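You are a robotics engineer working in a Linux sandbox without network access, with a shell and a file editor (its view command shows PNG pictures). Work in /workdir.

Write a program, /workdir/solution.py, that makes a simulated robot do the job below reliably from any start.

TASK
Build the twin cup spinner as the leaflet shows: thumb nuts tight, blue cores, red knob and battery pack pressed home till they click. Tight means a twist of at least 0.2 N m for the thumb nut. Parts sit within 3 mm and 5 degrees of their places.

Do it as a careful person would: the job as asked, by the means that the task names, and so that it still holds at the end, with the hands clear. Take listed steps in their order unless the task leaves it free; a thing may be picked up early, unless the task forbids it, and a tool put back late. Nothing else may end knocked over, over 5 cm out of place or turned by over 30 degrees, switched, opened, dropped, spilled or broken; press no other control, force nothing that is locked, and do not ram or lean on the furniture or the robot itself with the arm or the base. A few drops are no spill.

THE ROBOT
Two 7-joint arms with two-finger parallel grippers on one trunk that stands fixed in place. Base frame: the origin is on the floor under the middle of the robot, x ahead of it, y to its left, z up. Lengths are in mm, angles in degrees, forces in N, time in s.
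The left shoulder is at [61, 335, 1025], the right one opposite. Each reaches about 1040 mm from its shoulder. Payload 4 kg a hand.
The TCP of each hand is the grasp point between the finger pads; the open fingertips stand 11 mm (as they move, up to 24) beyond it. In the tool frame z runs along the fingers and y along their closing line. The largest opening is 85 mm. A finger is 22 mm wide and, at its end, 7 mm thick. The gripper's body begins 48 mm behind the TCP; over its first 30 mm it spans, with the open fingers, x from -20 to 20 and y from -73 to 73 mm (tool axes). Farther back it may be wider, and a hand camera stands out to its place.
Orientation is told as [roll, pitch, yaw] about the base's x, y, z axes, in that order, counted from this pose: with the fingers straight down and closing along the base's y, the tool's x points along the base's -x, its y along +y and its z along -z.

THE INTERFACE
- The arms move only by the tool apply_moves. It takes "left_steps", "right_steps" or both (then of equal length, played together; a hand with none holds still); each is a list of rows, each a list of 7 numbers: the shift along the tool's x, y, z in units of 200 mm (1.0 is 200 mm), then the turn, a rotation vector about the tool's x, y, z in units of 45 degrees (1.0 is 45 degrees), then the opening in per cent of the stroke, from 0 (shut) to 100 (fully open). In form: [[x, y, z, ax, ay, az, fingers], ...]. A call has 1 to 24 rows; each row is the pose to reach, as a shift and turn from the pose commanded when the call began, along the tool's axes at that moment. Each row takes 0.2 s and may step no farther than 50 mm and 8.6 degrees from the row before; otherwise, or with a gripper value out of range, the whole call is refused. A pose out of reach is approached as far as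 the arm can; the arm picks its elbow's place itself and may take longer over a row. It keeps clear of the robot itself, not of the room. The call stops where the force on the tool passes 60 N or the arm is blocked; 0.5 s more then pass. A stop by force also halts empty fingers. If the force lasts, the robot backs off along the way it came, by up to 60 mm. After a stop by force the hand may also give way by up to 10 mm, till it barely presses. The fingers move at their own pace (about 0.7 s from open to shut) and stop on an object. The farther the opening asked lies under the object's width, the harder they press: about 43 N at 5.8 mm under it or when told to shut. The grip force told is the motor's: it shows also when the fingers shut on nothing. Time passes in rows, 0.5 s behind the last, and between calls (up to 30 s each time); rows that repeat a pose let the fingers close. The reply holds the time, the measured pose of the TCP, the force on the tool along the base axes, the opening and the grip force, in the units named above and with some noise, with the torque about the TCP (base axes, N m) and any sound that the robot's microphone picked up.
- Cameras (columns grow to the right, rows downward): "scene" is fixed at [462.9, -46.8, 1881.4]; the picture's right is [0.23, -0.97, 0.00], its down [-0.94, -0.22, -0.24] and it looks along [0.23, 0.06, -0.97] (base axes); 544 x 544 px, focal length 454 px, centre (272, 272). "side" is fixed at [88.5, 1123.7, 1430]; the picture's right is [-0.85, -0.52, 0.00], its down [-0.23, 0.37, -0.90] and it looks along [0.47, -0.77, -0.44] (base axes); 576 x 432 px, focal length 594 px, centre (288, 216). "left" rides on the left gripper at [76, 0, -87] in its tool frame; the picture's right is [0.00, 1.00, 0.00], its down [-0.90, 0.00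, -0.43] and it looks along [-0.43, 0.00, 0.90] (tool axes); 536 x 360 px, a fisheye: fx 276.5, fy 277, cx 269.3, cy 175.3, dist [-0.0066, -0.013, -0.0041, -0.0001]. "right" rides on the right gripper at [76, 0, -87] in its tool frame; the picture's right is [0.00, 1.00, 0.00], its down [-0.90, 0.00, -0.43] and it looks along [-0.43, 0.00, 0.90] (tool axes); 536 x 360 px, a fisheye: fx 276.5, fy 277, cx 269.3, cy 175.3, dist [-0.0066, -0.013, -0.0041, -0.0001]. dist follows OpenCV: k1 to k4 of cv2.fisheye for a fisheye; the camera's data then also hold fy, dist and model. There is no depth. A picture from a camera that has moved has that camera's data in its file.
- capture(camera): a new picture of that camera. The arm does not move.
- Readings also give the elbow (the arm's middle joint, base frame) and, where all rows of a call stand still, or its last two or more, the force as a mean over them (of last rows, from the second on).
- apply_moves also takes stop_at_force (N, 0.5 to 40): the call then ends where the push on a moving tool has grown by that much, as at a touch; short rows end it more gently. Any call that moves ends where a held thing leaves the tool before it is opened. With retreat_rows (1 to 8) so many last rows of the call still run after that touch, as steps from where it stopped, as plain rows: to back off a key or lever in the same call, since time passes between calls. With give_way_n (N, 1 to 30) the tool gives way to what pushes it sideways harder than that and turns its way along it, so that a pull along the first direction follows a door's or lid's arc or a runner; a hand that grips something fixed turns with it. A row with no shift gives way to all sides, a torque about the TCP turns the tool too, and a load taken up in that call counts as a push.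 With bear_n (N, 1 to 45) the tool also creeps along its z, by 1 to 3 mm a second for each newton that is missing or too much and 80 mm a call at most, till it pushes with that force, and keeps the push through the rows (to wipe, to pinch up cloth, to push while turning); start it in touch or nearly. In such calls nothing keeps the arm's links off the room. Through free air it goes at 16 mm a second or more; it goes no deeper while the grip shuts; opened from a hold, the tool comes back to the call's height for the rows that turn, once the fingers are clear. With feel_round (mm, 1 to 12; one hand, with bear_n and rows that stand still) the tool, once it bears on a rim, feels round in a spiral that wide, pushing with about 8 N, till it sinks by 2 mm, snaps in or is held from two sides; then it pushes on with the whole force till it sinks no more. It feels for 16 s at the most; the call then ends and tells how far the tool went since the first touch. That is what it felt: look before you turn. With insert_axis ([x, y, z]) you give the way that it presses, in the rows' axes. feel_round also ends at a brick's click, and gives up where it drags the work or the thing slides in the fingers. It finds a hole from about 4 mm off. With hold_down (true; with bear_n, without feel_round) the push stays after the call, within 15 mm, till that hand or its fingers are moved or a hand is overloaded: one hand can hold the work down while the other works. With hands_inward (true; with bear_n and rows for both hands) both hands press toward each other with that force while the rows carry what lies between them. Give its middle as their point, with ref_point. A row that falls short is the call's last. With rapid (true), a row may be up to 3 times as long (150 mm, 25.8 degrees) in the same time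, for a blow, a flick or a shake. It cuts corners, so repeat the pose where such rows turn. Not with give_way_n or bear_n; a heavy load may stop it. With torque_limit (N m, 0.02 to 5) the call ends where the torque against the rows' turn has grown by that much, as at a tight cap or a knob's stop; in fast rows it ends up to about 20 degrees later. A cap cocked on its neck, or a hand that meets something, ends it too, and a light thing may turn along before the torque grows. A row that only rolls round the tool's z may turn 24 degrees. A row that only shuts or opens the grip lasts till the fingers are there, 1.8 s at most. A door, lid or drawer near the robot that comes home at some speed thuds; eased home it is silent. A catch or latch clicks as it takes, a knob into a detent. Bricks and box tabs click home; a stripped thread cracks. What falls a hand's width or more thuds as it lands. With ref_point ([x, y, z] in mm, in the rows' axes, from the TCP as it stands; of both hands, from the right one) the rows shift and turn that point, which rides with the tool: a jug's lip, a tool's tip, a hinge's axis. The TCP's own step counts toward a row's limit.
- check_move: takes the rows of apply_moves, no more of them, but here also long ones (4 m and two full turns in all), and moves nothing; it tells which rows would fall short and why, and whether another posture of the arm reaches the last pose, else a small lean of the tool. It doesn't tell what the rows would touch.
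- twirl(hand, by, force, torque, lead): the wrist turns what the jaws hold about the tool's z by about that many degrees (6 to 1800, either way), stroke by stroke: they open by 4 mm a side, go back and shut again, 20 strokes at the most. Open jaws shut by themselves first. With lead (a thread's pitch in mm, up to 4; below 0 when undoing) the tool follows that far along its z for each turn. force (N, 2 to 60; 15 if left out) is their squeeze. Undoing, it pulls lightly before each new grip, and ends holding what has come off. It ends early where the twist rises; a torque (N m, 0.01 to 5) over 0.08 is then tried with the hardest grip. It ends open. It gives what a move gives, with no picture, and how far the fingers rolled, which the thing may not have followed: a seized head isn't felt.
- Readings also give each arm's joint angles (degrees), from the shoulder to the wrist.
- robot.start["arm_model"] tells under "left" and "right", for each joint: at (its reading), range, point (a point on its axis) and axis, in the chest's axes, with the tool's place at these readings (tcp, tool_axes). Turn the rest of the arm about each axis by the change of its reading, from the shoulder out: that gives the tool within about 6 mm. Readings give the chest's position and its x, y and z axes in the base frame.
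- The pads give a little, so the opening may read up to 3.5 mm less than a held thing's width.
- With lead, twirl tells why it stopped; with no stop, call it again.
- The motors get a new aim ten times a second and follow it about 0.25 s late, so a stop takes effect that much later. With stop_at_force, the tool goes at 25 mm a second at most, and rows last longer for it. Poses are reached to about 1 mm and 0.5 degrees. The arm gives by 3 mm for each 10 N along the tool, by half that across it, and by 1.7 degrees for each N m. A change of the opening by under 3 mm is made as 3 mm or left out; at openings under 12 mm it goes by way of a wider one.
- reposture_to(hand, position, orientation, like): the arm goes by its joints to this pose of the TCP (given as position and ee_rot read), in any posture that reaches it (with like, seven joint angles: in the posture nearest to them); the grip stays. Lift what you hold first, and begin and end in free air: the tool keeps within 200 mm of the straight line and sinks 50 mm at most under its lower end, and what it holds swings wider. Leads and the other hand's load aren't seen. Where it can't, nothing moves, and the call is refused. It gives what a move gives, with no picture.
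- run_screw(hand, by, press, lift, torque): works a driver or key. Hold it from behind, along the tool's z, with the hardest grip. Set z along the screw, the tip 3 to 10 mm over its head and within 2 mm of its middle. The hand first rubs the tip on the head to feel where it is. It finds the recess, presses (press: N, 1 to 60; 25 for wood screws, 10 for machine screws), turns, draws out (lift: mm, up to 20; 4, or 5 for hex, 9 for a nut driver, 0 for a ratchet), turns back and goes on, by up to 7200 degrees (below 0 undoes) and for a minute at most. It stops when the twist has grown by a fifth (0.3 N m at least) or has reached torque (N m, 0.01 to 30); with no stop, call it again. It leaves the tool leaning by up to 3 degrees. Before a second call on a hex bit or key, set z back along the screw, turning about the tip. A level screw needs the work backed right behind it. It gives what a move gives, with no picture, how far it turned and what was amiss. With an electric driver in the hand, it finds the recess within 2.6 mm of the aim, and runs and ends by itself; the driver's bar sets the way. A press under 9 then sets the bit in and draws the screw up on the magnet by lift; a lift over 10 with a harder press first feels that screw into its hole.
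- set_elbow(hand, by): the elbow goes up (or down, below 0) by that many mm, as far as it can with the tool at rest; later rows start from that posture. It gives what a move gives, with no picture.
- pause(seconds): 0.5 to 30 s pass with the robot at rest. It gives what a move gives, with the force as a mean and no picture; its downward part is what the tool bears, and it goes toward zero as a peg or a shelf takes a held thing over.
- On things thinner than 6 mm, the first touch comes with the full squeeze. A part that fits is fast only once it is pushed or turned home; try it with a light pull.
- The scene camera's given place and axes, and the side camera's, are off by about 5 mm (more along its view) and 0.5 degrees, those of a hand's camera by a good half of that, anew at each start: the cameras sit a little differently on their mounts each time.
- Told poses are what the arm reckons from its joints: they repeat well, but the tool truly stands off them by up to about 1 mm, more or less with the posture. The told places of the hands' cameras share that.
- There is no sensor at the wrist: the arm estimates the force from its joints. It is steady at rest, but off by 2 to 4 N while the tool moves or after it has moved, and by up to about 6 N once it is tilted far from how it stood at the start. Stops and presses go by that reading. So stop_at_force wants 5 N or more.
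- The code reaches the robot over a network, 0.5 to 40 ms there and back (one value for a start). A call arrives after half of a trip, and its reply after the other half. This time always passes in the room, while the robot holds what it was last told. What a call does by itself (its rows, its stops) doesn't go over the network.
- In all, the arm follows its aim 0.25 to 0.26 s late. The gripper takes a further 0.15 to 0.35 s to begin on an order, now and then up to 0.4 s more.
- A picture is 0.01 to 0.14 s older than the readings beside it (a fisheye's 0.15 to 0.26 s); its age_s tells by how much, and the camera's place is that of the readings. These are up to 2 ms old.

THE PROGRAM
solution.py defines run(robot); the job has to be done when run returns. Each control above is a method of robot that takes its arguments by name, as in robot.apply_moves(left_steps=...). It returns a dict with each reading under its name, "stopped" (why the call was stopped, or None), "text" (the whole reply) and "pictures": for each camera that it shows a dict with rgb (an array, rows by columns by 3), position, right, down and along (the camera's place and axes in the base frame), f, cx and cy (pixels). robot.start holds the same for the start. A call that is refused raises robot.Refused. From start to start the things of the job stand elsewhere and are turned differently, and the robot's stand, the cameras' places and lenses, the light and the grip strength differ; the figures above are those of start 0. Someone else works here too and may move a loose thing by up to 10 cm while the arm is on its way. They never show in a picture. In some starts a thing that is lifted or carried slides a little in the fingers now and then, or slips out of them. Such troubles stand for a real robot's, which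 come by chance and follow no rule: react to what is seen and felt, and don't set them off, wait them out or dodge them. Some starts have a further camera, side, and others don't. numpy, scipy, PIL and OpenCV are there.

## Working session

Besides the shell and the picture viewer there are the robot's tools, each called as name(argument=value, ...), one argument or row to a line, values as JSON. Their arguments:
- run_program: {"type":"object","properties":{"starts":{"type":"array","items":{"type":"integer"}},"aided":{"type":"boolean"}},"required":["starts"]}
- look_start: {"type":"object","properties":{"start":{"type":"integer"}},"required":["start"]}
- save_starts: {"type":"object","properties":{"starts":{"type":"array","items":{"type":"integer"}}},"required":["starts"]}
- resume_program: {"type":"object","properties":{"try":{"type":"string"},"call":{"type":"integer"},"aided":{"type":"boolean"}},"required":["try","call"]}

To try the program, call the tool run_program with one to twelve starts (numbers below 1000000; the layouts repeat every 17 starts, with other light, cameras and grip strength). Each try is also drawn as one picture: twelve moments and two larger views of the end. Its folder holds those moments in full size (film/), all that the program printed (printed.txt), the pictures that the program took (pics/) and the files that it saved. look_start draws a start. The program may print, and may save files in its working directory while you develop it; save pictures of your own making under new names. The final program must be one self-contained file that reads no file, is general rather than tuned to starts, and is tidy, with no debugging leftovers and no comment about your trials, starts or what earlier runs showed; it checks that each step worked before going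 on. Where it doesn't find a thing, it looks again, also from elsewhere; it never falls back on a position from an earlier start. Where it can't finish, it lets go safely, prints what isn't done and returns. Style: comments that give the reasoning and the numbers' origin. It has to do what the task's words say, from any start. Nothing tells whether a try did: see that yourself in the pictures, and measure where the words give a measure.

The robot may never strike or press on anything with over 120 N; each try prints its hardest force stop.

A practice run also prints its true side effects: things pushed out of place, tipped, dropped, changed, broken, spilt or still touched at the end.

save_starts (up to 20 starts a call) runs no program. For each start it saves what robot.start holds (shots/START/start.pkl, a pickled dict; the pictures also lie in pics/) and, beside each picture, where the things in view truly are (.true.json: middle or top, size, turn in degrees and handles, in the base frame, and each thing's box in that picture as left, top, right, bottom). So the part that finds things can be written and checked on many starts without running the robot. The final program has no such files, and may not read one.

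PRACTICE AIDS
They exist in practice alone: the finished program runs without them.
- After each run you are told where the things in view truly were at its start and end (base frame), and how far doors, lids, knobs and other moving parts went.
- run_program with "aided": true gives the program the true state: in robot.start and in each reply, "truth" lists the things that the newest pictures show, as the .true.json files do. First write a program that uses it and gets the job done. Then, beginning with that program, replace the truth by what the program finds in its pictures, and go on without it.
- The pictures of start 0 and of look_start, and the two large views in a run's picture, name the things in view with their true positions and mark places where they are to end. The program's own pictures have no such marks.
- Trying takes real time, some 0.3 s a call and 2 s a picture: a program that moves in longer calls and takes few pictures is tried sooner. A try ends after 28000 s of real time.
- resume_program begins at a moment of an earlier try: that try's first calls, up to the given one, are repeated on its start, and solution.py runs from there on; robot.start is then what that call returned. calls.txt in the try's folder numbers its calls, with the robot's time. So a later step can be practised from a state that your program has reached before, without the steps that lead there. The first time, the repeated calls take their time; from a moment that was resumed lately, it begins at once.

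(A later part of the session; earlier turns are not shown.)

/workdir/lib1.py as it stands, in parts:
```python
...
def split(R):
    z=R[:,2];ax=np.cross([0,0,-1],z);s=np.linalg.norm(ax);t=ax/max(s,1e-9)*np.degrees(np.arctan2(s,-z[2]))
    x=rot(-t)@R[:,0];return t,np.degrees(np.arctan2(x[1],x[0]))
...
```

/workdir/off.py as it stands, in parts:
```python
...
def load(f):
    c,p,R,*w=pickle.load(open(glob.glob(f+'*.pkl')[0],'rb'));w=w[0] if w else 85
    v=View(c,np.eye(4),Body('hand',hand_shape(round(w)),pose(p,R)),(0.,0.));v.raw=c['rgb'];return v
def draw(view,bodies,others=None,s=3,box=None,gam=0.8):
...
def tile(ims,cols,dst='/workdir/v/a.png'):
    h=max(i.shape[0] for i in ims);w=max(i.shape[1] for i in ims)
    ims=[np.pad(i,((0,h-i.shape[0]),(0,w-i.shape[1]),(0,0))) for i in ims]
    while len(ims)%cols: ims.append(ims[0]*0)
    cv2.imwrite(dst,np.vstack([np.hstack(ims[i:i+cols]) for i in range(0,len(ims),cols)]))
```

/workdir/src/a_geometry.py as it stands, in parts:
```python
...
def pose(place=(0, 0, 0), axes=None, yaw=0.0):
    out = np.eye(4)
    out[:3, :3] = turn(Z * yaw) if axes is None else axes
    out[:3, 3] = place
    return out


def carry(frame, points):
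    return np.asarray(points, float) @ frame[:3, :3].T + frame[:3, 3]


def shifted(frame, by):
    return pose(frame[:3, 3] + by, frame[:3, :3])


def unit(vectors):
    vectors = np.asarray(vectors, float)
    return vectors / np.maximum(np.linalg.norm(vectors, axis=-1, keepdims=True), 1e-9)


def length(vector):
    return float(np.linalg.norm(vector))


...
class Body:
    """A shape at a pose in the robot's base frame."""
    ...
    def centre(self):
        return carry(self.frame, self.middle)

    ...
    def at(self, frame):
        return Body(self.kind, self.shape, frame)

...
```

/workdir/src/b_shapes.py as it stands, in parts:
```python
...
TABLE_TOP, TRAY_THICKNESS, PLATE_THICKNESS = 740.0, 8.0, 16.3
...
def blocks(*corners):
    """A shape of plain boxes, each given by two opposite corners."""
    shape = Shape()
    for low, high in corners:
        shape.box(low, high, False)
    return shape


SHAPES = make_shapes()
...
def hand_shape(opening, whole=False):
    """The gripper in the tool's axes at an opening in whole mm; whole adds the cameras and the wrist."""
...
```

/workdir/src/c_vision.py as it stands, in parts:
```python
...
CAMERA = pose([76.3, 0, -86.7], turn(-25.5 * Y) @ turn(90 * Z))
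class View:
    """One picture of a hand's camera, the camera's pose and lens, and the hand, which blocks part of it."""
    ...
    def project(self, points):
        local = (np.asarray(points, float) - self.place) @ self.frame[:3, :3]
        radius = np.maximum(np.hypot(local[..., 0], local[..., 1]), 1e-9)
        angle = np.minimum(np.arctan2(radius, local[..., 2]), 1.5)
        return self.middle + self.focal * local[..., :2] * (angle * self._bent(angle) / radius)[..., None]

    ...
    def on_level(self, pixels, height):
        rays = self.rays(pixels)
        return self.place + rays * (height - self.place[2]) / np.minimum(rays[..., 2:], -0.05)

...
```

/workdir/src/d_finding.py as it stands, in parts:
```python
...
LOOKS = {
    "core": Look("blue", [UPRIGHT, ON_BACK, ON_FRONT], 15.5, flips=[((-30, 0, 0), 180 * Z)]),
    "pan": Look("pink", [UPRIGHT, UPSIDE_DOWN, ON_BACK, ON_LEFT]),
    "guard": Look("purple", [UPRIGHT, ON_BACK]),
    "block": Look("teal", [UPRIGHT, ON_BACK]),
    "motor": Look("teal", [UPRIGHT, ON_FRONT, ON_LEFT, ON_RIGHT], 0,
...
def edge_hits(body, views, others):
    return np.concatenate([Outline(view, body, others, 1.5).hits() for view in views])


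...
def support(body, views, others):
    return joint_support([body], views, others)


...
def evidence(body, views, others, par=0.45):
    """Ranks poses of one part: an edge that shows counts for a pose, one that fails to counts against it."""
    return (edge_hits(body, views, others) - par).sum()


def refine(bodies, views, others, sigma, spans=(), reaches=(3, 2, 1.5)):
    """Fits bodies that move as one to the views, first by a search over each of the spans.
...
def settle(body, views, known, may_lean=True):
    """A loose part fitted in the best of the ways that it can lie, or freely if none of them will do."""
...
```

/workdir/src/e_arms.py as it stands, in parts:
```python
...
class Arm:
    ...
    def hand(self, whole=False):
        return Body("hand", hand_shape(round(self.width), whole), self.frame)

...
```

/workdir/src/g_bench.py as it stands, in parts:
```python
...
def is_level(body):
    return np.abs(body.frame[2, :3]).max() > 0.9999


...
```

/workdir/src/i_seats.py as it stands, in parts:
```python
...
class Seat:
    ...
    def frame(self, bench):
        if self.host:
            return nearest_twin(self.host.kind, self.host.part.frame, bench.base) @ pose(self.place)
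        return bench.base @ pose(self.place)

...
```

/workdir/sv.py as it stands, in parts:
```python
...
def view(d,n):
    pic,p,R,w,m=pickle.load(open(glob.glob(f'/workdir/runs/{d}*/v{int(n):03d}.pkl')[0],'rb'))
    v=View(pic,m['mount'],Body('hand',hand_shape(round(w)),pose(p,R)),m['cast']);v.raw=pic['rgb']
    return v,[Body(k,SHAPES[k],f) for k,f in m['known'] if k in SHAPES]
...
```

```bash
cd /workdir; cat src/e_arms.py; cat src/f_grips.py; cat sv.py; cat off.py; ls runs/046_start36 runs/046_start36/pics | head -30; ls runs
```

```text
# ---------------------------------------------------------------- the arms

UPPER_ARM, FOREARM, HAND = 420.8, 314.4, 309.0  # from robot.start["arm_model"]
LONGEST_REACH = 718.0  # Shoulder to wrist; the stretched arm measures 735, but follows badly near that.
FINGERS_DOWN = np.diag([1.0, -1.0, -1.0])  # with the camera on the far side, where the wrist's roll is centred
FAST, BRISK = 45.0, 14.0  # mm a row: above everything, and down among the parts
TURN_PER_ROW = 7.8


def tool_axes(roll, lean=(0, 0, 0)):
    """The tool's axes with its camera at the bearing roll, then leant by a level turn vector."""
    return turn(lean) @ turn(Z * roll) @ FINGERS_DOWN


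def lean_and_roll(frame):
    lean = unit(np.cross(-Z, frame[:3, 2])) * angle_between(-Z, frame[:3, 2])
    return lean, bearing(turn(-lean) @ frame[:3, 0])


def backed(frames, by):
    """Tool poses drawn back along their fingers."""
    return frames @ pose(-by * Z)


def bridged(poses):
    """The poses with more between them wherever a step is too long for a row."""
    out = poses[:1]
    for start, end in zip(poses, poses[1:]):
        step = inverse(start) @ end
        count = int(max(length(step[:3, 3]) / (FAST + 1), length(turn_vector(step)) / (TURN_PER_ROW + 0.2))) + 1
        out += [start @ pose(step[:3, 3] * t, turn(turn_vector(step) * t)) for t in np.arange(1, count + 1) / count]
    return out


class Arm:
    """One arm: its readings, its reach, its camera and what it holds."""

    def __init__(self, robot, name):
        self.robot, self.name = robot, name
        self.side = 1 if name == "left" else -1
        self.shoulder = np.add(robot.start["chest position"], [61, 335 * self.side, 0.3])
        self.perch = pose([440, 400 * self.side, 1175], FINGERS_DOWN)  # where it waits
        self.wall = 560.0  # how far to its side a wall may stand; the survey tells better
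        self.mount, self.cast = np.eye(4), np.zeros(2)  # its camera's error in pose and in colour
        self.opening = WIDEST
        self.load = self.load_pose = None  # the held part, and its pose in the tool as last seen
        self.taken_at = self.taken_width = self.taken_pose = None  # the tool's pose, opening and load_pose when taken
        self.heard_click = False
        self.read(robot.start)

    def read(self, reply):
        axes = Rotation.from_euler("xyz", reply[self.name + "_ee_rot"], degrees=True).as_matrix()
        self.frame = pose(reply[self.name + "_position"], axes @ np.diag([-1.0, 1.0, -1.0]))
        self.width = float(np.clip(reply[self.name + "_gripper_width"], 0, WIDEST))
        self.elbow_room = self.wall - self.side * reply[self.name + "_elbow"][1] - 50  # The arm is 100 mm thick.
        self.heard_click |= any(sound in str(reply.get("heard")) for sound in ("snap", "click"))
        if self.load:
            self.load.frame = self.frame @ self.load_pose
        return reply

    @property
    def place(self):
        return self.frame[:3, 3]

    def note_load(self, frame, lasting=True):
        self.load.frame, self.load_pose = frame, inverse(self.frame) @ frame
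        if lasting:
            self.taken_pose = self.load_pose

    def hand(self, whole=False):
        return Body("hand", hand_shape(round(self.width), whole), self.frame)

    def posture(self, frames):
        """For tool poses, with the elbow up: the wrist's distance from the shoulder, its bend and its roll."""
        x, z = frames[..., :3, 0], frames[..., :3, 2]
        span = frames[..., :3, 3] - HAND * z - self.shoulder
        far, along = np.linalg.norm(span, axis=-1, keepdims=True), unit(span)
        cosine = np.clip((far ** 2 + FOREARM ** 2 - UPPER_ARM ** 2) / (2 * far * FOREARM), -1, 1)
        forearm = along * cosine - unit(Z - along * along[..., 2:]) * np.sqrt(1 - cosine ** 2)
        hinge = unit(np.cross(forearm, z))
        bend = np.degrees(np.arccos(np.clip((forearm * z).sum(-1), -1, 1)))
        return far[..., 0], bend, np.degrees(np.arctan2((x * hinge).sum(-1), (x * np.cross(z, hinge)).sum(-1)))

    def effort(self, frames, slack=0.0):
        """How awkward tool poses are, about 1 for each thing that is. Out of the joints' ranges it is infinite."""
        far, bend, roll = self.posture(frames)
        lean = np.degrees(np.arccos(np.clip(-frames[..., 2, 2], -1, 1)))
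        fine = (far < LONGEST_REACH + slack) & (far > 330) & (bend > 18) & (bend < 110) & (np.abs(roll) < 150)
        # This far across, the hand still passes 50 mm clear of the other one on its perch.
        fine &= backed(frames, HAND)[..., 1, 3] * self.side > -200
        cost = (lean / 30) ** 2 + (roll / 140) ** 4 + (np.maximum(far - 695, 0) / 25) ** 2
        return np.where(fine & (lean < 52), cost + (np.maximum(35 - bend, 0) / 12) ** 2, np.inf)

    def way(self, *stops, pace=FAST):
        """Rows from here through the stops. The wrist rolls the way round that keeps it off its end stops."""
        poses, start = [], self.frame
        for stop in stops:
            ends = []
            for frame in (start, stop):
                lean, roll = lean_and_roll(frame)
                centred = bearing(frame[:3, 3] - HAND * frame[:3, 2] - self.shoulder) + self.posture(frame)[2]
                ends.append(np.concatenate([frame[:3, 3], lean, [centred + wrapped(roll - centred)]]))
            change = ends[1] - ends[0]
            count = int(max(length(change[:3]) / pace, length(change[3:]) / TURN_PER_ROW)) + 1
            # The arm cuts corners unless it is given a row's time to catch up.
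            poses += poses[-1:] + [pose(at[:3], tool_axes(at[6], at[3:6]))
                                   for at in np.linspace(ends[0], ends[1], count + 1)[1:]]
            start = stop
        return bridged([self.frame] + poses)[1:]

    def miss(self, frame):
        """How far the tool is from a pose; 1 stands for 4 mm or 2.5 degrees."""
        step = inverse(self.frame) @ frame
        return max(length(step[:3, 3]) / 4, length(turn_vector(step)) / 2.5)

    def within_reach(self, frame):
        """The tool pose, drawn level toward the shoulder as far as the wrist needs."""
        span = frame[:3, 3] - HAND * frame[:3, 2] - self.shoulder
        most = np.sqrt((LONGEST_REACH + 7) ** 2 - span[2] ** 2)
        return shifted(frame, -unit(span * [1, 1, 0]) * max(length(span[:2]) - most, 0))

    def safe_rows(self, poses):
        """How many of the poses can follow in one call before the elbow might reach the wall.

        The arm lets its elbow drift sideways as the tool moves: by up to half of the wrist's way and a millimetre
        a degree, and faster when the wrist is nearly straight. An elbow that has come near the wall is raised first.
        """
        if self.elbow_room < 100:
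            self.read(self.robot.set_elbow(hand=self.name, by=150))
        frames = np.array([self.frame] + poses)
        ways = np.linalg.norm(np.diff(backed(frames, HAND)[:, :3, 3], axis=0), axis=1)
        turns = [length(turn_vector(inverse(start) @ end)) for start, end in zip(frames, frames[1:])]
        drift = np.cumsum((0.45 * ways + turns) * np.maximum(45 / (self.posture(frames[1:])[1] + 1), 1))
        return max(int((drift < self.elbow_room).sum()), 2)

    def rows(self, poses):
        steps = [inverse(self.frame) @ frame for frame in poses]
        share = float(np.clip(100 * self.opening / WIDEST, 0, 100))
        return [[*(step[:3, 3] / 200).tolist(), *(turn_vector(step) / 45).tolist(), share] for step in steps]

    def move(self, *stops, pace=FAST, rest=0):
        poses = self.way(*stops, pace=pace)
        drive({self: poses + poses[-1:] * rest})

    def feel(self, poses, force):
        """Moves through the poses till the push has grown by the force; tells whether it has."""
        touched = any(play({self: poses[first:first + 24]}, stop_at_force=force) for first in range(0, len(poses), 24))
        if touched:
            # The hand may have given way just now, and a picture is up to 0.26 s older than the readings.
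            self.read(self.robot.pause(seconds=0.5))
        return touched

    def grip(self, opening):
        self.opening = opening
        play({self: [self.frame]})

    def look(self):
        return View(self.robot.capture(camera=self.name)["pictures"][self.name], self.mount, self.hand(), self.cast)


def play(ways, **options):
    """One call with a list of poses for each arm. Tells why it was stopped, if it was."""
    robot = next(iter(ways)).robot
    reply = robot.apply_moves(**{arm.name + "_steps": arm.rows(poses) for arm, poses in ways.items()}, **options)
    for arm in ways:
        arm.read(reply)
    return reply["stopped"]


def drive(ways):
    """Plays each arm's list of poses, all at once; an arm that is through first waits at its end."""
    count = max(len(poses) for poses in ways.values())
    ways = {arm: poses + poses[-1:] * (count - len(poses)) for arm, poses in ways.items()}
    last = 0
    while True:
        # Each call begins with the last pose of the one before, which the arm may have lagged behind.
        first = last
        last = first + min(arm.safe_rows(poses[first:first + 24]) for arm, poses in ways.items()) - 1
        parts = {arm: poses[first:last + 1] for arm, poses in ways.items()}
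        stopped, ends = play(parts), {arm: poses[-1:] * 2 for arm, poses in parts.items()}
        if not stopped and 1 < max(arm.miss(poses[0]) for arm, poses in ends.items()) < 3:
            stopped = play(ends)  # An arm that shifts its elbow on the way arrives late.
        if stopped:
            raise Trouble(f"a move was stopped: {stopped}")
        if max(arm.miss(poses[0]) for arm, poses in ends.items()) > 1.2:
            raise Trouble("an arm fell short of a pose")
        if last >= count - 1:
            return


# ---------------------------------------------------------------- choosing a grip

# Where a part can be pinched: a point midway between the pads, the closing line (None: any line across the part's
# round axis), the width there, how far the fingertips go past the point, and a cost for being second best.
# The pinches that cost 3 serve for parts that have fallen flat.
PINCHES = {
    "pan": [((0, 0, 13), Y, 55.6, 6, 0), ((49, 0, 13), X, 2.5, 6, 2.5), ((-49, 0, 13), X, 2.5, 6, 2.5),
            ((0, 26.5, 13), unit(Y - 0.057 * Z), 2.5, 6, 2), ((0, -26.5, 13), unit(Y + 0.057 * Z), 2.5, 6, 2)],
    "block": [((0, 0, 45), X, 13.8, 9, 0), ((0, 0, 51), Y, 72.7, -0.5, 3), ((0, 0, 30.15), Z, 60.3, 5, 3)],
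    "arbor": [((13.5, 0, 0), None, 15.8, 6, 0), ((-42, 0, 0), None, 15.8, 6, 0.3)],
    "bar": [((0, y, 3.85), X, 13.9, past, abs(y) / 40 + cost)
            for past, cost in ((6, 0), (1, 3)) for y in (0, 24, -24, 48, -48)] + [((0, 0, 3.85), Z, 7.7, 2, 3)],
    "nut": [((0, 0, 9), None, 25.3, 5.5, 0)],
    "gear": [((8.5, 0, 0), None, 62.5, 6, 0), ((22.5, 0, 0), None, 25.9, 6, 0.5)],
    "core": [((-28, 0, 0), None, 55.9, 7, 0)],
    "battery": [((0, 0, 21), Y, 47.6, 6, 0), ((0, 0, 21), X, 31.8, 6, 0.2), ((0, 0, 20), Z, 39.6, 5, 1)],
    "motor": [((0, 0, 56), Y, 41.6, 8, 0), ((0, 0, 65), X, 41.6, 7, 1.5)],
    "knob": [((0, 0, 8), None, 24.6, 5, 0)],
    "guard": [((0, 0, 97.5), X, 13.4, 6, 0), ((0, 87.9, 35), Y, 15.8, 5, 3), ((0, -87.9, 35), Y, 15.8, 5, 3)],
    "stud": [((0, 0, STUD_TOP - 14), None, 5.8, 9, 0), ((0, 0, STUD_TOP - 6), None, 5.8, 5, 2)],
}
STANDOFF = 35.0  # The fingers come in along their length from this far back.


@functools.lru_cache(maxsize=None)
def grips(kind):
    """Every way to hold a kind of part: the tool's poses in the part's axes, the widths and the costs."""
    frames, widths, costs = [], [], []
    for centre, closing, width, past, cost in PINCHES[kind]:
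        if closing is None:
            axis = np.eye(3)[ROUND[kind]]
            lines, step = [turn(axis * angle) @ np.roll(axis, 1) for angle in range(0, 360, 10)], 10
        else:
            axis, lines, step = unit(np.cross(closing, np.roll(np.rint(closing), 1))), [closing, -closing], 5
        for line in lines:
            for along in turn(np.outer(range(0, 360, step), line)) @ axis:
                axes = np.stack([np.cross(line, along), line, along], 1)
                # Fingers that slant across a low part have to hold it with their lower corner, to clear the table.
                slant = kind in ("nut", "knob") and 0.6 < abs(along[2]) < 0.8
                for shallower, aside in itertools.product(*([(0, 2, 4, 6), (0, 6, -6)] if slant else [(0, 2, 4), [0]])):
                    frames.append(pose(centre, axes) @ pose([aside, 0, past - shallower - tip_reach(width)]))
                    widths.append(width)
                    costs.append(cost + 0.3 * (shallower + abs(aside)))
    return np.array(frames), np.array(widths), np.array(costs)


def twins(kind, frame):
    """The poses in which a part is the same as in this one."""
    if kind in ROUND:
        return [frame @ pose(axes=turn(np.eye(3)[ROUND[kind]] * angle)) for angle in range(0, 360, 10)]
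    return [frame, frame @ pose(yaw=180)] if kind in TWOFOLD else [frame]


def lowest(body):
    return body.corners[:, 2].min()


def highest(body):
    return body.corners[:, 2].max()


class Room:
    """Tells how much room the hand has among some bodies."""

    PLENTY = 7.0

    def __init__(self, bodies):
        self.bodies, self.memory = bodies, {}
        self.cloud = np.vstack([np.zeros((0, 3))] + [body.skin for body in bodies
                                                     if body.kind not in ("table", "wall", "tray", "plate")])

    def around(self, frame, opening):
        key = (np.rint(frame * 50).astype(int).tobytes(), round(opening))
        if key not in self.memory:
            # The hand's corners find flat faces, and the bodies' skins find edges and pins.
            hand = Body("hand", hand_shape(round(opening), True), frame)
            corners = hand.corners
            self.memory[key] = min([hand.gap(self.cloud, self.PLENTY)]
                                   + [body.gap(corners, self.PLENTY) for body in self.bodies])
        return self.memory[key]

    def opening(self, frames, width, gaps):
        """The cost for lack of room at these poses, and the opening that shares the room best with the part."""
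        best = (-np.inf, 0)
        for gap in gaps:
            opening = float(np.clip(width + 2 * gap, 13, WIDEST))
            room = min(self.around(frame, opening) for frame in frames)
            best = max(best, (min(room, gap, self.around(frames[0], width)), opening))
            if room >= gap or room < -4:
                break
        return (max(gaps[0] - best[0], 0) / 4) ** 2 + 1 / best[0] if best[0] > 0.7 else np.inf, best[1]


class Plan:
    """How a part gets to a goal: by which arm and grip, with what openings to take it and to let it go."""

    def __init__(self, cost, arm, grip, width, goal, take_opening, release_opening):
        self.cost, self.arm, self.grip, self.width, self.goal = cost, arm, grip, width, goal
        self.take_opening, self.release_opening = take_opening, release_opening


def clears_ground(frames, widths, bodies):
    """For many tool poses at once, whether the lower corner of each fingertip stays off the table and the boards."""
    x, y, z, place = np.moveaxis(frames[..., :3, :], -1, 0)
    corner = place + z * tip_reach(widths)[:, None] - 11 * x * np.sign(x[..., 2:])
    tips = np.stack([corner + side * y * widths[:, None] / 2 for side in (-1, 1)])
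    return (tips[..., 2] > ground(tips.reshape(-1, 3), bodies).reshape(tips.shape[:-1]) + 0.7).all(0)


def plan_carry(part, goals, arms, others, ceiling, lead_in=np.zeros(3), most_lean=52, camera_side=np.zeros(3)):
    """The cheapest way to take a part and set it at one of the goals; None if there is none.

    The part comes to its goal from lead_in away, with the tool leaning by most_lean at the most and,
    if it can be, with the camera toward camera_side.
    """
    frames, widths, costs = grips(part.kind)
    goals, takes = np.array(goals), part.frame @ frames
    keep = np.any([np.isfinite(arm.effort(takes)) for arm in arms], axis=0) & clears_ground(takes, widths, others)
    keep &= (goals[:, 2, :3] @ frames[:, :3, 2].T).min(0) <= -np.cos(np.radians(most_lean))
    if not keep.any():
        return None
    frames, widths, costs = frames[keep], widths[keep], costs[keep]
    takes, sets = part.frame @ frames, goals[:, None] @ frames
    rises = [pose(Z * (ceiling - lowest(part))), pose(lead_in * [1, 1, 0] + Z * (ceiling - lowest(part.at(goals[0]))))]
    totals, possible = [], (-sets[..., 2, 2] >= np.cos(np.radians(most_lean))) & clears_ground(sets, widths, others)
    for arm in arms:
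        total = costs + arm.effort(takes) + 1.5 * arm.effort(sets) - sets[..., :3, 0] @ camera_side
        total += np.abs(arm.posture(takes)[2] - arm.posture(sets)[2]) / 200
        total += np.abs(arm.posture(takes)[2] - arm.posture(arm.frame)[2]) / 300
        fine = np.isfinite(arm.effort(rises[0] @ takes, 7) + arm.effort(rises[1] @ sets, 7))
        totals.append(np.where(fine & possible, total, np.inf))
    totals, room, itself, best = np.array(totals), Room(others), Room([part]), None
    for index in np.argsort(totals, axis=None):
        arm, goal, n = np.unravel_index(index, totals.shape)
        cost = totals[arm, goal, n]
        if cost >= (best.cost if best else np.inf) or len(room.memory) > 1500:
            break
        cramped, take_opening = room.opening([takes[n], backed(takes[n], STANDOFF)], widths[n], (7, 5, 3.5, 2.5))
        if cost + cramped >= (best.cost if best else np.inf) or itself.around(takes[n], take_opening) < 0.7:
            continue
        cost += cramped
        cramped, release_opening = room.opening([sets[goal, n], shifted(sets[goal, n], lead_in)], widths[n], (4, 2.5))
        if cost + cramped < (best.cost if best else np.inf):
            best = Plan(cost + cramped, arms[arm], frames[n], widths[n], goals[goal], take_opening, release_opening)
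    return best
# show saved views with the model drawn: sv.py rundir n1 n2 .. [-s scale] [-b x0,y0,x1,y1] [-n]
from off import *
import sys
a=sys.argv[1:];s=2;box=None;plain=False;cols=2
if '-s' in a: i=a.index('-s');s=float(a[i+1]);del a[i:i+2]
if '-c' in a: i=a.index('-c');cols=int(a[i+1]);del a[i:i+2]
if '-b' in a: i=a.index('-b');box=list(map(int,a[i+1].split(',')));del a[i:i+2]
if '-n' in a: a.remove('-n');plain=True
def view(d,n):
    pic,p,R,w,m=pickle.load(open(glob.glob(f'/workdir/runs/{d}*/v{int(n):03d}.pkl')[0],'rb'))
    v=View(pic,m['mount'],Body('hand',hand_shape(round(w)),pose(p,R)),m['cast']);v.raw=pic['rgb']
    return v,[Body(k,SHAPES[k],f) for k,f in m['known'] if k in SHAPES]
if __name__=='__main__':
    ims=[]
    for n in a[1:]:
        v,B=view(a[0],n);ims.append(draw(v,[] if plain else B,None,s,box))
    tile(ims,min(cols,len(ims)))
# offline helpers on top of the real sources
import glob,pickle
for f in sorted(glob.glob('/workdir/src/[a-y]_*.py')): exec(compile(open(f).read(),f,'exec'))
np.set_printoptions(precision=2,suppress=True,linewidth=200)
def load(f):
    c,p,R,*w=pickle.load(open(glob.glob(f+'*.pkl')[0],'rb'));w=w[0] if w else 85
    v=View(c,np.eye(4),Body('hand',hand_shape(round(w)),pose(p,R)),(0.,0.));v.raw=c['rgb'];return v
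def draw(view,bodies,others=None,s=3,box=None,gam=0.8):
    im=(255*(np.clip(view.rgb if not hasattr(view,'raw') else view.raw,0,255)[:,:,::-1]/255.)**gam).astype(np.uint8)
    im=cv2.resize(im,None,fx=s,fy=s,interpolation=cv2.INTER_CUBIC)
    for b in bodies:
        if not len(b.shape.edges): continue
        o=Outline(view,b,bodies if others is None else others,2)
        if not len(o.points): continue
        off,w=o.match(1.5)
        for p,f,q in zip(o.pixels,off,w):
            cv2.circle(im,tuple(int(x) for x in (p+.5)*s*4),3,(0,255,0) if abs(f)<.7 and q>.4 else (0,0,255),-1,cv2.LINE_AA,2)
    if box is not None: im=im[max(0,int(box[1]*s)):int(box[3]*s),max(0,int(box[0]*s)):int(box[2]*s)]
    return im
def tile(ims,cols,dst='/workdir/v/a.png'):
    h=max(i.shape[0] for i in ims);w=max(i.shape[1] for i in ims)
    ims=[np.pad(i,((0,h-i.shape[0]),(0,w-i.shape[1]),(0,0))) for i in ims]
    while len(ims)%cols: ims.append(ims[0]*0)
    cv2.imwrite(dst,np.vstack([np.hstack(ims[i:i+cols]) for i in range(0,len(ims),cols)]))
runs/046_start36:
calls.txt
film
film.png
pics
printed.txt
solution.py

runs/046_start36/pics:
000_left.json
000_left.png
000_right.json
000_right.png
000_scene.json
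000_scene.png
000_side.json
000_side.png
007_left.json
007_left.png
010_left.json
010_left.png
012_left.json
012_left.png
014_left.json
014_left.png
017_left.json
017_left.png
019_left.json
019_left.png
025_right.json
002_start2
003_start0
004_start0
005_start0
006_start0
007_start0
007_start1
007_start2
007_start3
007_start4
007_start5
007_start6
007_start7
007_start8
008_start0
009_start1
009_start10
009_start11
009_start12
009_start2
009_start3
009_start4
009_start5
009_start6
009_start7
009_start8
009_start9
010_start13
010_start14
010_start15
010_start16
011_start0
012_start0
013_start0
014_start0
015_start0
016_start0
017_start0
018_start0
019_start0
020_start0
021_start0
022_start0
023_start0
024_start0
025_start0
026_start0
027_start0
028_start0
029_start0
030_start0
031_start0
032_start18
032_start20
032_start22
033_start19
033_start21
033_start23
034_start24
034_start25
034_start26
035_start24
036_start27
036_start28
036_start29
037_start27
038_start27
039_start27
040_start27
041_start30
041_start31
041_start32
042_start31
043_start31
044_start31
045_start33
045_start34
045_start35
046_start36
046_start37
046_start38
```

```bash
cd /workdir; sed -n 515,600p runs/046_start36/calls.txt | cut -c1-170; cat runs/046_start36/printed.txt; cat runs/046_start36/pics/529_left.json; ls runs/046_start36/pics | awk -F_ '$1>505 && $1<600' | grep png | tr '\n' ' '
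```

```text
515 1060.3 s apply_moves
516 1063.4 s apply_moves
517 1064.5 s apply_moves
518 1064.5 s capture
519 1066.3 s apply_moves
520 1066.3 s capture
521 1068.3 s apply_moves
522 1069.7 s apply_moves
523 1071.0 s apply_moves
524 1072.3 s apply_moves
525 1073.9 s apply_moves
526 1074.8 s apply_moves
527 1074.8 s capture
528 1076.4 s apply_moves
529 1076.4 s capture
530 1077.7 s apply_moves
531 1079.4 s apply_moves
532 1080.4 s pause
533 1080.4 s capture
534 1087.1 s apply_moves
535 1087.1 s capture
536 1088.7 s apply_moves
537 1089.7 s apply_moves
538 1091.2 s apply_moves
539 1092.8 s apply_moves
540 1092.8 s capture
541 1096.3 s apply_moves
542 1099.4 s apply_moves
543 1100.6 s apply_moves
544 1101.7 s apply_moves
545 1101.7 s capture
546 1103.5 s apply_moves
547 1104.9 s apply_moves
548 1110.0 s apply_moves
549 1114.4 s apply_moves
550 1115.1 s apply_moves
551 1116.2 s apply_moves
552 1119.3 s apply_moves
553 1122.2 s apply_moves
554 1122.9 s apply_moves
555 1124.2 s apply_moves
556 1129.3 s apply_moves
557 1133.5 s apply_moves
558 1134.2 s apply_moves
559 1135.4 s apply_moves
560 1138.5 s apply_moves
561 1141.3 s apply_moves
562 1142.0 s apply_moves
563 1143.2 s apply_moves
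564 1148.3 s apply_moves
565 1152.5 s apply_moves
566 1153.4 s apply_moves
567 1154.8 s apply_moves
568 1157.9 s apply_moves
569 1160.7 s apply_moves
570 1161.6 s apply_moves
571 1162.7 s apply_moves
572 1167.8 s apply_moves
573 1172.0 s apply_moves
574 1172.8 s apply_moves
575 1174.2 s apply_moves
576 1177.3 s apply_moves
577 1180.4 s apply_moves
578 1181.1 s apply_moves
579 1182.0 s apply_moves
580 1182.9 s apply_moves
581 1184.7 s apply_moves
582 1186.3 s apply_moves
583 1186.3 s capture
584 1188.4 s apply_moves
585 1189.5 s apply_moves
586 1189.5 s capture
587 1191.3 s apply_moves
588 1192.7 s apply_moves
589 1197.9 s apply_moves
590 1202.1 s apply_moves
591 1202.9 s apply_moves
592 1204.2 s apply_moves
593 1207.3 s apply_moves
594 1210.2 s apply_moves
595 1210.9 s apply_moves
596 1212.1 s apply_moves
597 1217.2 s apply_moves
598 1221.5 s apply_moves
599 1222.2 s apply_moves
600 1223.3 s apply_moves
Setback: the fingers closed on 26 mm, which is not the guard
Setback: a nut won't come tight
Setback: a nut won't come tight
Setback: a nut won't come tight
Setback: a nut won't come tight
Not done: nut
{"position": [665.7, 399.5, 923.8], "right": [-0.1282, -0.987, -0.0966], "down": [-0.5834, -0.0037, 0.8122], "along": [-0.802, 0.1605, -0.5754], "f": 276.5, "cx": 269.3, "cy": 175.3, "fy": 277.0, "dist": [-0.0066, -0.013, -0.0041, -0.0001], "model": "fisheye", "age_s": 0.218}525_right.png 529_left.png 532_left.png 538_left.png 548_right.png 550_right.png 559_right.png 570_right.png 572_right.png 579_right.png 581_right.png 585_right.png 588_right.png 593_right.png 598_left.png 
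```

```bash
cd /workdir; ls runs/046_start36/pics | awk -F_ '$1>400 && $1<530' | grep png | tr '\n' ' '; cat > pv.py <<'E'
# view clean-run pictures: pv.py run n1 n2 ...
from off import *
import sys,json
from PIL import Image
def pview(run,n,w=85,cast=(0.,0.)):
    f=glob.glob(f'/workdir/runs/{run}/pics/{int(n):03d}_[lr]*.png')[0]
    c=json.load(open(f[:-4]+'.json'));c['rgb']=np.array(Image.open(f).convert('RGB'))
    fr=pose(c['position'],np.array([c['right'],c['down'],c['along']]).T)
    fr[:3,:3]=Rotation.from_matrix(fr[:3,:3]).as_matrix()
    v=View(c,np.eye(4),Body('hand',hand_shape(round(w)),fr@inverse(CAMERA)),np.array(cast));v.raw=c['rgb'];return v
if __name__=='__main__':
    ims=[]
    for n in sys.argv[3:]:
        v=pview(sys.argv[1],n);im=draw(v,[],None,float(sys.argv[2]));cv2.putText(im,n,(10,30),0,1,(0,255,255),2);ims.append(im)
    tile(ims,3)
E
export OMP_NUM_THREADS=1; python3 pv.py 046_start36 1.2 529 532 538 548 550 559 570 572 579
```

```text
406_left.png 408_left.png 412_left.png 417_left.png 420_left.png 459_left.png 461_left.png 463_left.png 471_left.png 473_left.png 476_left.png 481_left.png 486_right.png 525_right.png 529_left.png 
```

View /workdir/v/a.png

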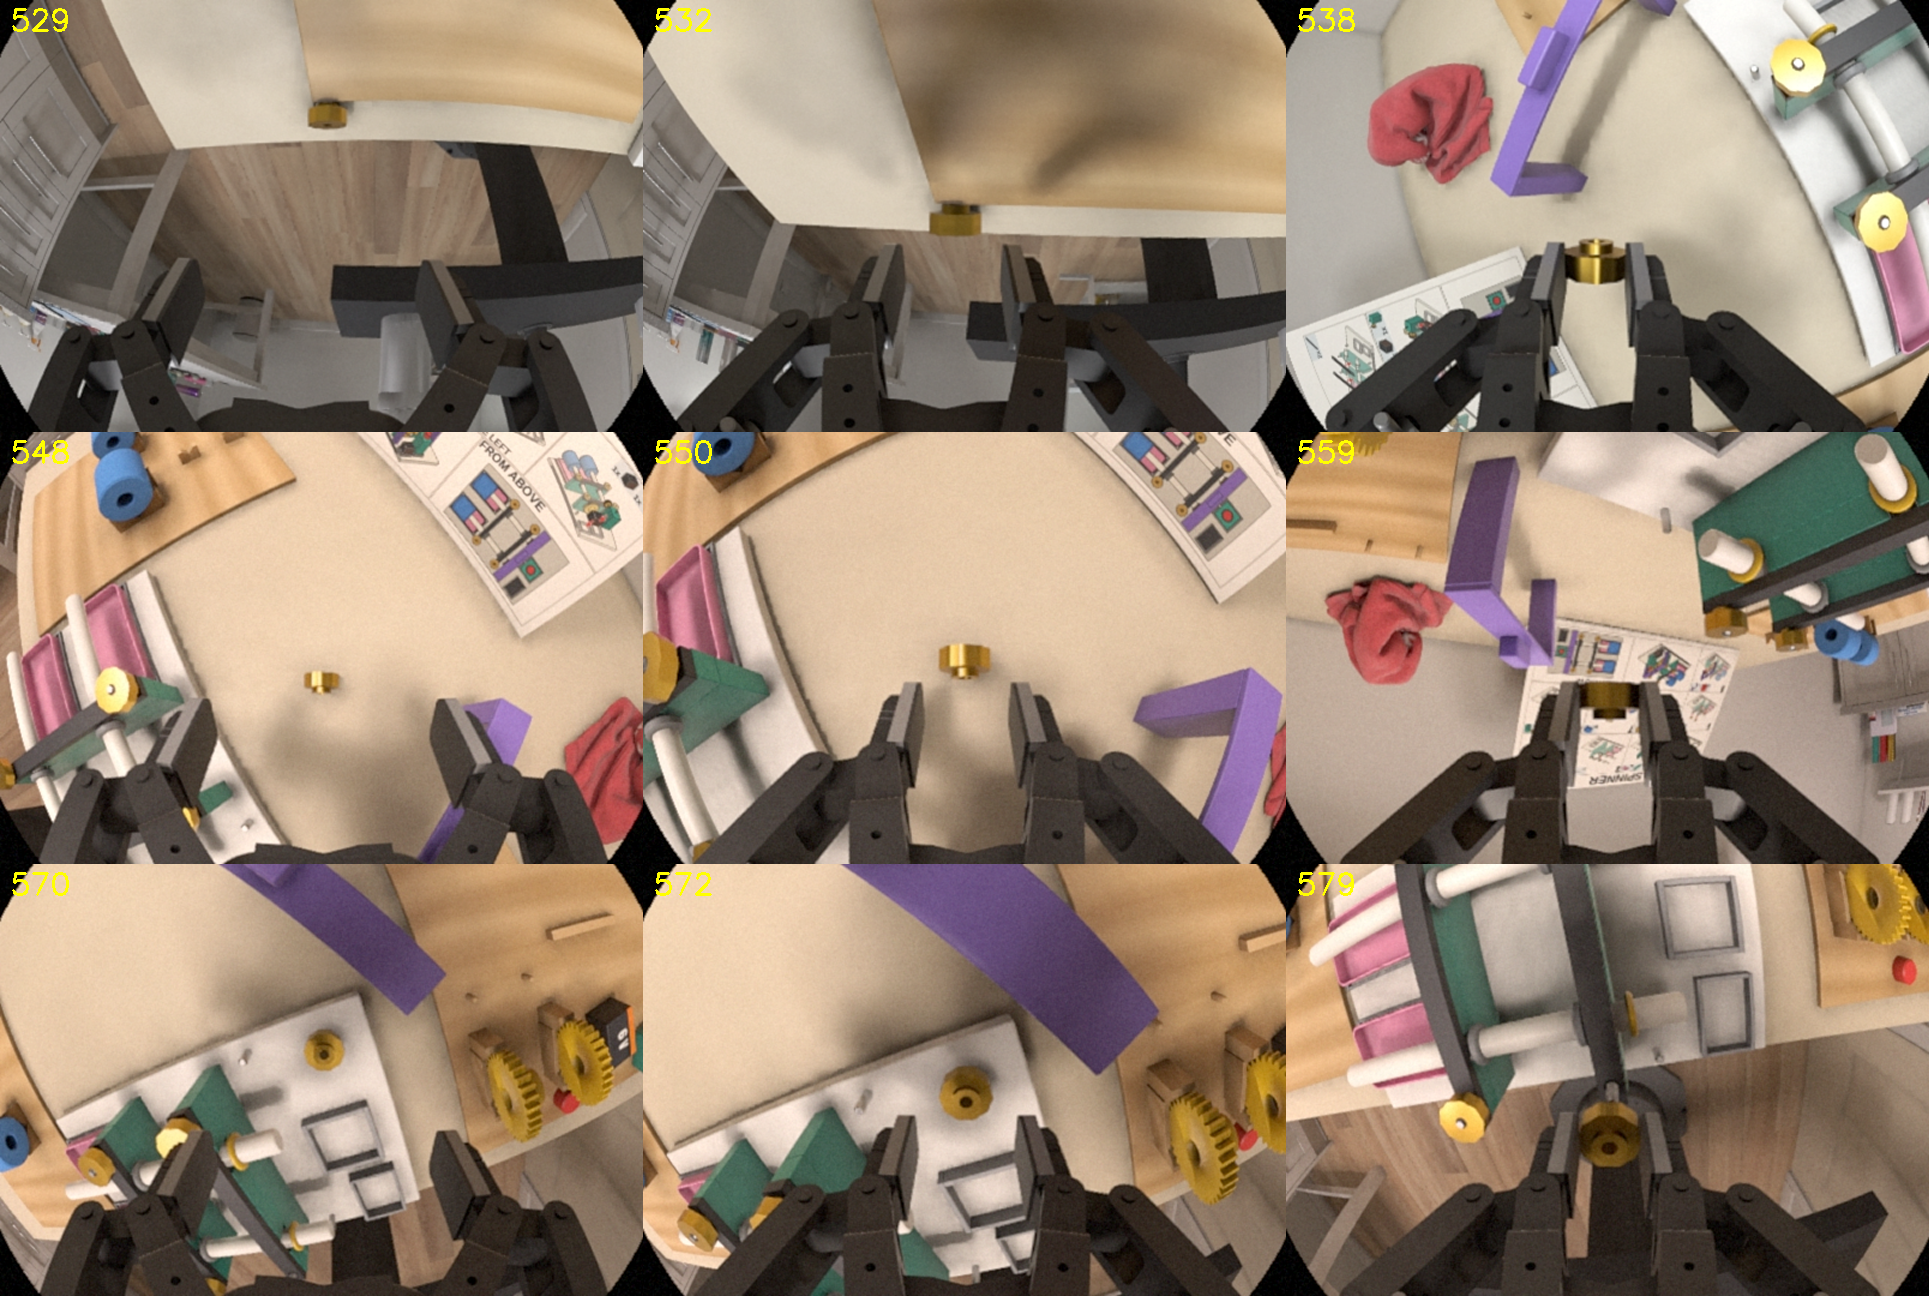

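```bash
cd /workdir; cat > t15.py <<'E'
# flip test on close views of loose nuts / knobs in dev runs
from sv import *
import sys
def both(part,v,others,lean):
    out=[]
    for b in [part]+[part.at(part.frame@f) for f in LOOKS[part.kind].flips]:
        s=settle(b,[v],others,lean)
        l=0 if is_level(s) else 2
        refine([s],[v],others,[4,4,.3,l,l,3],[[4,4,0,0,0,1]])
        h=edge_hits(s,[v],others)
        out.append((evidence(s,[v],others),support(s,[v],others),len(h),s))
    return out
if __name__=='__main__':
  for run in sys.argv[2:]:
    for f in sorted(glob.glob(f'runs/{run}/v*.pkl')):
        n=int(f.split('/v')[-1][:-4]);v,B=view(run,n)
        if hand_w(v)<30 if False else False: continue
        for b in B:
            if b.kind in sys.argv[1].split(',') and b.centre[2]<775 and length(b.centre-v.place)<215:
                loc=carry(inverse(v.hand.frame),b.centre)
                if np.hypot(loc[0],loc[1])>45 or loc[2]<25: continue
                O=[o for o in B if o is not b]
                if len(edge_hits(b,[v],O))<25: continue
                r=both(b,v,O,True)
                print(run,n,b.kind,'up %.1f d %.0f'%(b.frame[2,2],length(b.centre-v.place)),' | '.join('%.1f %.2f %d'%x[:3] for x in r),'  diff %.1f'%(max(x[0] for x in r[1:])-r[0][0]),flush=True)
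E
export OMP_NUM_THREADS=1; (time python3 t15.py nut,knob 045_start33 045_start34 045_start35 041_start30 > /tmp/a.txt) 2>&1 | grep real & python3 t15.py nut,knob 041_start31 041_start32 036_start27 036_start28 036_start29 > /tmp/b.txt; wait; cat /tmp/a.txt /tmp/b.txt | sort -k16,16 | awk '{print}' | sort -t'f' -k3 -g | cut -c1-110 | tail -40; wc -l /tmp/a.txt /tmp/b.txt
```

```text
real	0m8.562s
045_start34 108 nut up 1.0 d 166 30.0 0.72 89 | 1.5 0.43 117   diff -28.5
041_start31 151 nut up 1.0 d 164 35.7 0.78 89 | 7.4 0.48 117   diff -28.3
036_start28 110 nut up 1.0 d 160 34.0 0.76 90 | 6.2 0.47 118   diff -27.9
041_start31 135 nut up 1.0 d 164 33.7 0.76 90 | 5.9 0.47 118   diff -27.9
045_start33 98 nut up 1.0 d 164 38.1 0.81 89 | 10.3 0.50 117   diff -27.8
045_start34 92 nut up 1.0 d 166 35.7 0.78 89 | 8.8 0.49 117   diff -27.0
045_start34 84 nut up 1.0 d 166 29.9 0.72 89 | 3.8 0.45 117   diff -26.0
036_start27 72 nut up 1.0 d 167 37.7 0.80 90 | 11.8 0.52 117   diff -25.9
036_start27 86 nut up 1.0 d 168 35.3 0.78 89 | 9.4 0.50 117   diff -25.9
041_start31 143 nut up 1.0 d 164 33.5 0.76 89 | 7.7 0.48 117   diff -25.8
036_start27 98 nut up 1.0 d 167 30.4 0.73 88 | 4.8 0.46 111   diff -25.7
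041_start30 112 nut up 1.0 d 166 36.1 0.78 90 | 10.4 0.50 118   diff -25.7
041_start30 198 knob up 1.0 d 160 30.1 0.79 71 | 4.9 0.46 81   diff -25.2
036_start28 136 nut up 1.0 d 159 30.3 0.74 84 | 6.8 0.48 112   diff -23.5
036_start28 217 knob up 1.0 d 160 29.0 0.77 72 | 6.0 0.48 81   diff -23.0
045_start33 171 knob up 1.0 d 162 28.8 0.77 71 | 7.1 0.49 81   diff -21.7
045_start35 156 knob up 1.0 d 162 30.5 0.79 72 | 9.1 0.51 82   diff -21.4
036_start27 213 knob up 1.0 d 167 30.9 0.80 70 | 9.8 0.52 80   diff -21.1
041_start31 203 knob up 0.9 d 198 37.9 0.85 78 | 17.2 0.59 91   diff -20.8
041_start31 239 knob up 0.9 d 166 32.2 0.78 78 | 12.3 0.54 91   diff -19.9
045_start33 123 nut up 0.7 d 167 25.3 0.69 84 | 5.4 0.47 110   diff -19.9
036_start29 202 knob up 0.9 d 165 29.3 0.75 79 | 9.5 0.51 91   diff -19.8
045_start35 107 nut up 1.0 d 161 42.4 0.84 91 | 22.6 0.60 119   diff -19.8
041_start32 201 knob up 1.0 d 161 26.8 0.74 71 | 8.9 0.51 81   diff -17.9
036_start27 124 nut up 1.0 d 167 31.2 0.76 81 | 15.1 0.55 109   diff -16.1
041_start32 114 nut up 1.0 d 156 34.7 0.77 90 | 18.7 0.57 118   diff -16.0
036_start29 80 nut up 1.0 d 158 31.8 0.74 89 | 17.3 0.56 117   diff -14.4
036_start27 165 nut up 1.0 d 168 42.2 0.84 91 | 28.0 0.65 116   diff -14.2
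041_start32 122 nut up 1.0 d 156 33.5 0.75 90 | 19.6 0.58 118   diff -13.9
045_start34 159 knob up 1.0 d 160 30.1 0.79 71 | 16.8 0.64 62   diff -13.3
045_start34 70 nut up 1.0 d 167 -19.4 0.21 89 | -31.5 0.17 117   diff -12.0
036_start29 96 nut up 1.0 d 157 32.5 0.75 89 | 20.7 0.59 117   diff -11.8
045_start35 83 nut up 1.0 d 159 31.3 0.73 90 | 19.7 0.58 118   diff -11.5
045_start34 100 nut up 1.0 d 169 32.1 0.76 83 | 22.1 0.64 89   diff -10.0
041_start30 120 nut up 1.0 d 169 11.4 0.63 36 | 3.5 0.45 62   diff -8.0
041_start30 128 nut up 1.0 d 166 34.5 0.76 91 | 26.8 0.64 116   diff -7.7
045_start33 76 nut up 1.0 d 165 -26.2 0.14 89 | -33.8 0.15 117   diff -7.6
045_start35 99 nut up 1.0 d 160 9.7 0.61 30 | 2.4 0.37 8   diff -7.3
041_start32 130 nut up 0.9 d 158 23.4 0.66 88 | 16.4 0.55 115   diff -7.0
036_start29 88 nut up 1.0 d 159 25.6 0.69 83 | 24.8 0.63 109   diff -0.8
  23 /tmp/a.txt
  28 /tmp/b.txt
  51 total
```

```bash
cd /workdir; cat > t16.py <<'E'
from pv import *
from t15 import both
run='046_start36'
table=Body("table", blocks(([0, -900, -40], [700, 900, 0])), pose([490, 0, TABLE_TOP]))
ims=[]
def start(v,px,h,axes):
    c=v.on_level(np.array([px],float),h)[0]
    b=Body('nut',SHAPES['nut'],pose(axes=axes));b.frame=shifted(b.frame,c-carry(b.frame,[0,0,9]));return b
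def side(v,sign):
    d=v.frame[:3,1]*[1,1,0]
    z=unit(np.cross(Z,v.frame[:3,0]*[1,1,0]))*sign
    x=np.cross(Z,z);return np.array([x,np.cross(z,x),z]).T
for n,px,w,kind in ((548,(321/1.2,(680-432)/1.2),85,'s'),(550,((965-643)/1.2,(657-432)/1.2),39,'s'),(570,(323/1.2,(1050-864)/1.2),85,'u'),(572,((965-643)/1.2,(1092-864)/1.2),39,'u')):
    v=pview(run,n,w)
    if kind=='s':
        K=[table];b=start(v,px,752.5,side(v,-1))
    else:
        p=v.on_level(np.array([px],float),765)[0]
        K=[table,Body('plate',SHAPES['plate'],pose([p[0],p[1],TABLE_TOP+PLATE_THICKNESS]))];b=start(v,px,TABLE_TOP+PLATE_THICKNESS+9,np.eye(3))
    r=both(b,v,K,False)
    print(n,' | '.join('%.1f %.2f %d'%x[:3] for x in r),[x[3].frame[:3,2] for x in r])
    for x in r:
        c=v.project(x[3].centre);ims.append(draw(v,[x[3]],[],5,(c[0]-40,c[1]-35,c[0]+40,c[1]+35)))
tile(ims,4)
E
export OMP_NUM_THREADS=1; python3 t16.py
```

```text
548 7.4 0.51 58 | 26.1 0.73 71 [array([-0.52, -0.86, -0.  ]), array([0.53, 0.85, 0.  ])]
550 16.9 0.58 91 | 25.0 0.70 79 [array([-0.52, -0.85, -0.  ]), array([0.52, 0.86, 0.  ])]
570 23.7 0.67 83 | 42.0 0.77 111 [array([0., 0., 1.]), array([-0., -0., -1.])]
572 16.0 0.58 89 | 35.3 0.70 117 [array([-0.,  0.,  1.]), array([-0.,  0., -1.])]
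```

View /workdir/v/a.png

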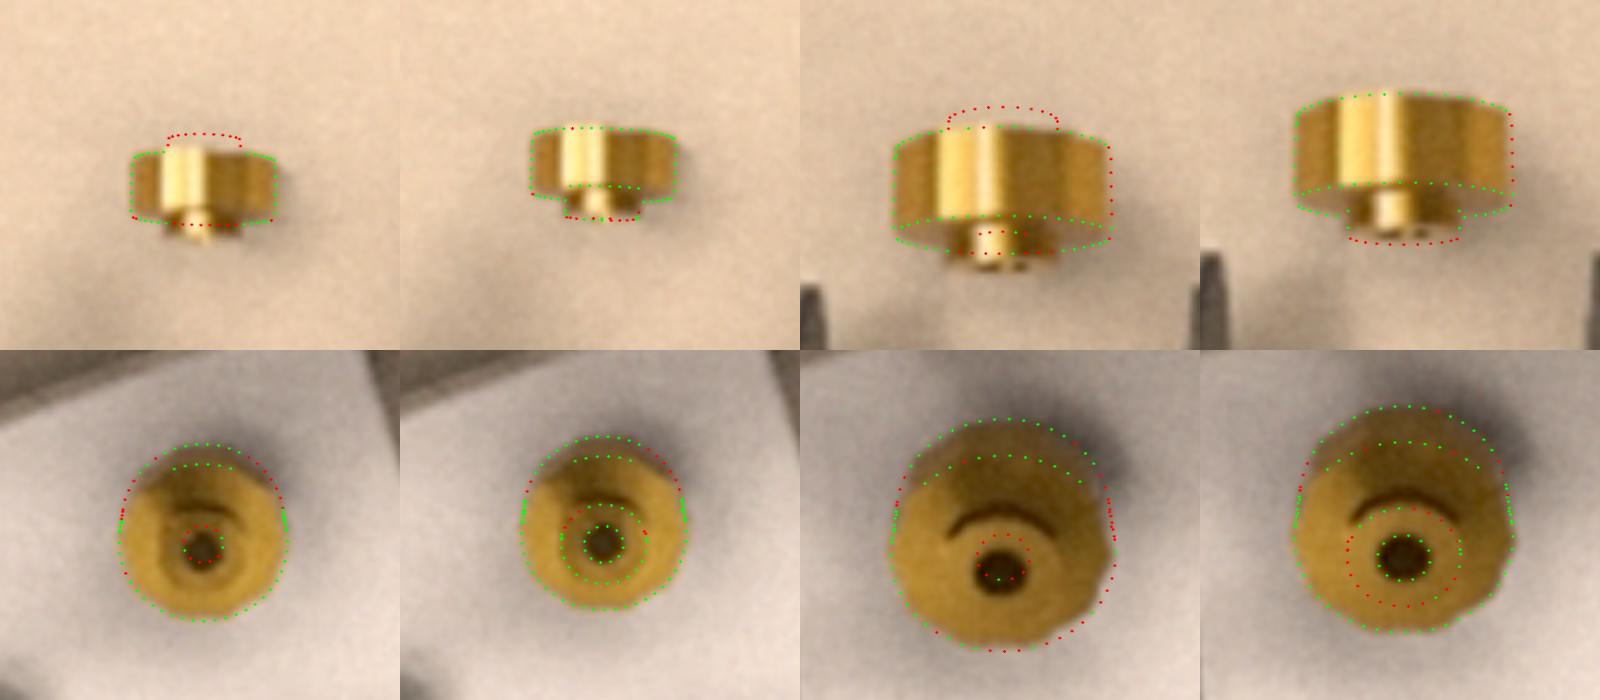

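```bash
cd /workdir; export OMP_NUM_THREADS=1; sed -i 's/length(b.centre-v.place)<215/215<length(b.centre-v.place)<340/; s/>45 or loc/>75 or loc/' t15.py; python3 t15.py nut,knob 045_start33 045_start34 045_start35 041_start30 > /tmp/a.txt & python3 t15.py nut,knob 041_start31 041_start32 036_start27 036_start28 036_start29 > /tmp/b.txt; wait; cat /tmp/a.txt /tmp/b.txt | awk '{print $NF, $0}' | sort -g | cut -c1-110 | tail -12; wc -l /tmp/a.txt /tmp/b.txt; ls runs/046_start36/pics | awk -F_ '$1<406' | grep png | sed 's/.png//' | tr '\n' ' '
```

```text
-7.6 045_start34 75 nut up 1.0 d 297 -19.0 0.17 72 | -26.7 0.15 94   diff -7.6
-7.4 036_start28 207 knob up 1.0 d 279 13.7 0.64 45 | 6.3 0.49 57   diff -7.4
-7.0 036_start28 106 knob up 1.0 d 310 17.7 0.71 46 | 10.7 0.56 58   diff -7.0
-6.8 041_start32 129 nut up 1.0 d 230 31.5 0.82 67 | 24.8 0.64 102   diff -6.8
-6.3 036_start29 79 nut up 1.0 d 217 29.4 0.74 80 | 23.1 0.63 99   diff -6.3
-6.1 045_start33 89 nut up 1.0 d 224 27.3 0.72 79 | 21.2 0.62 95   diff -6.1
-5.2 045_start33 87 knob up 1.0 d 297 16.9 0.70 46 | 11.6 0.57 58   diff -5.2
-4.3 036_start27 85 nut up 1.0 d 227 31.1 0.77 77 | 26.8 0.66 101   diff -4.3
-4.2 036_start28 143 nut up 1.0 d 221 28.4 0.73 81 | 24.2 0.64 101   diff -4.2
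-2.5 045_start34 69 nut up 1.0 d 226 24.4 0.70 77 | 21.9 0.62 97   diff -2.5
0.4 036_start29 95 nut up 1.0 d 218 27.1 0.71 82 | 27.5 0.67 101   diff 0.4
1.8 036_start29 87 nut up 1.0 d 223 24.2 0.73 65 | 26.0 0.66 101   diff 1.8
  54 /tmp/a.txt
  61 /tmp/b.txt
 115 total
000_left 000_right 000_scene 000_side 007_left 010_left 012_left 014_left 017_left 019_left 025_right 027_right 029_right 032_right 034_right 036_right 043_left 048_right 061_left 064_left 066_left 074_left 077_left 081_left 087_left 090_left 092_left 100_left 102_left 107_left 109_left 115_left 119_right 121_right 129_right 131_right 137_right 142_right 144_right 147_right 154_right 156_right 161_right 164_right 169_right 174_left 176_left 178_left 186_left 188_left 191_left 197_left 199_left 201_left 209_left 211_left 214_left 219_left 223_right 225_right 232_right 234_right 239_right 242_right 247_right 249_right 252_right 262_left 264_left 266_left 269_left 271_left 273_left 276_right 278_right 280_right 282_right 284_right 286_right 289_right 291_right 297_right 306_right 308_right 315_right 317_right 321_right 327_right 330_left 332_left 340_left 342_left 346_left 351_left 354_left 394_left 396_left 399_left 
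```

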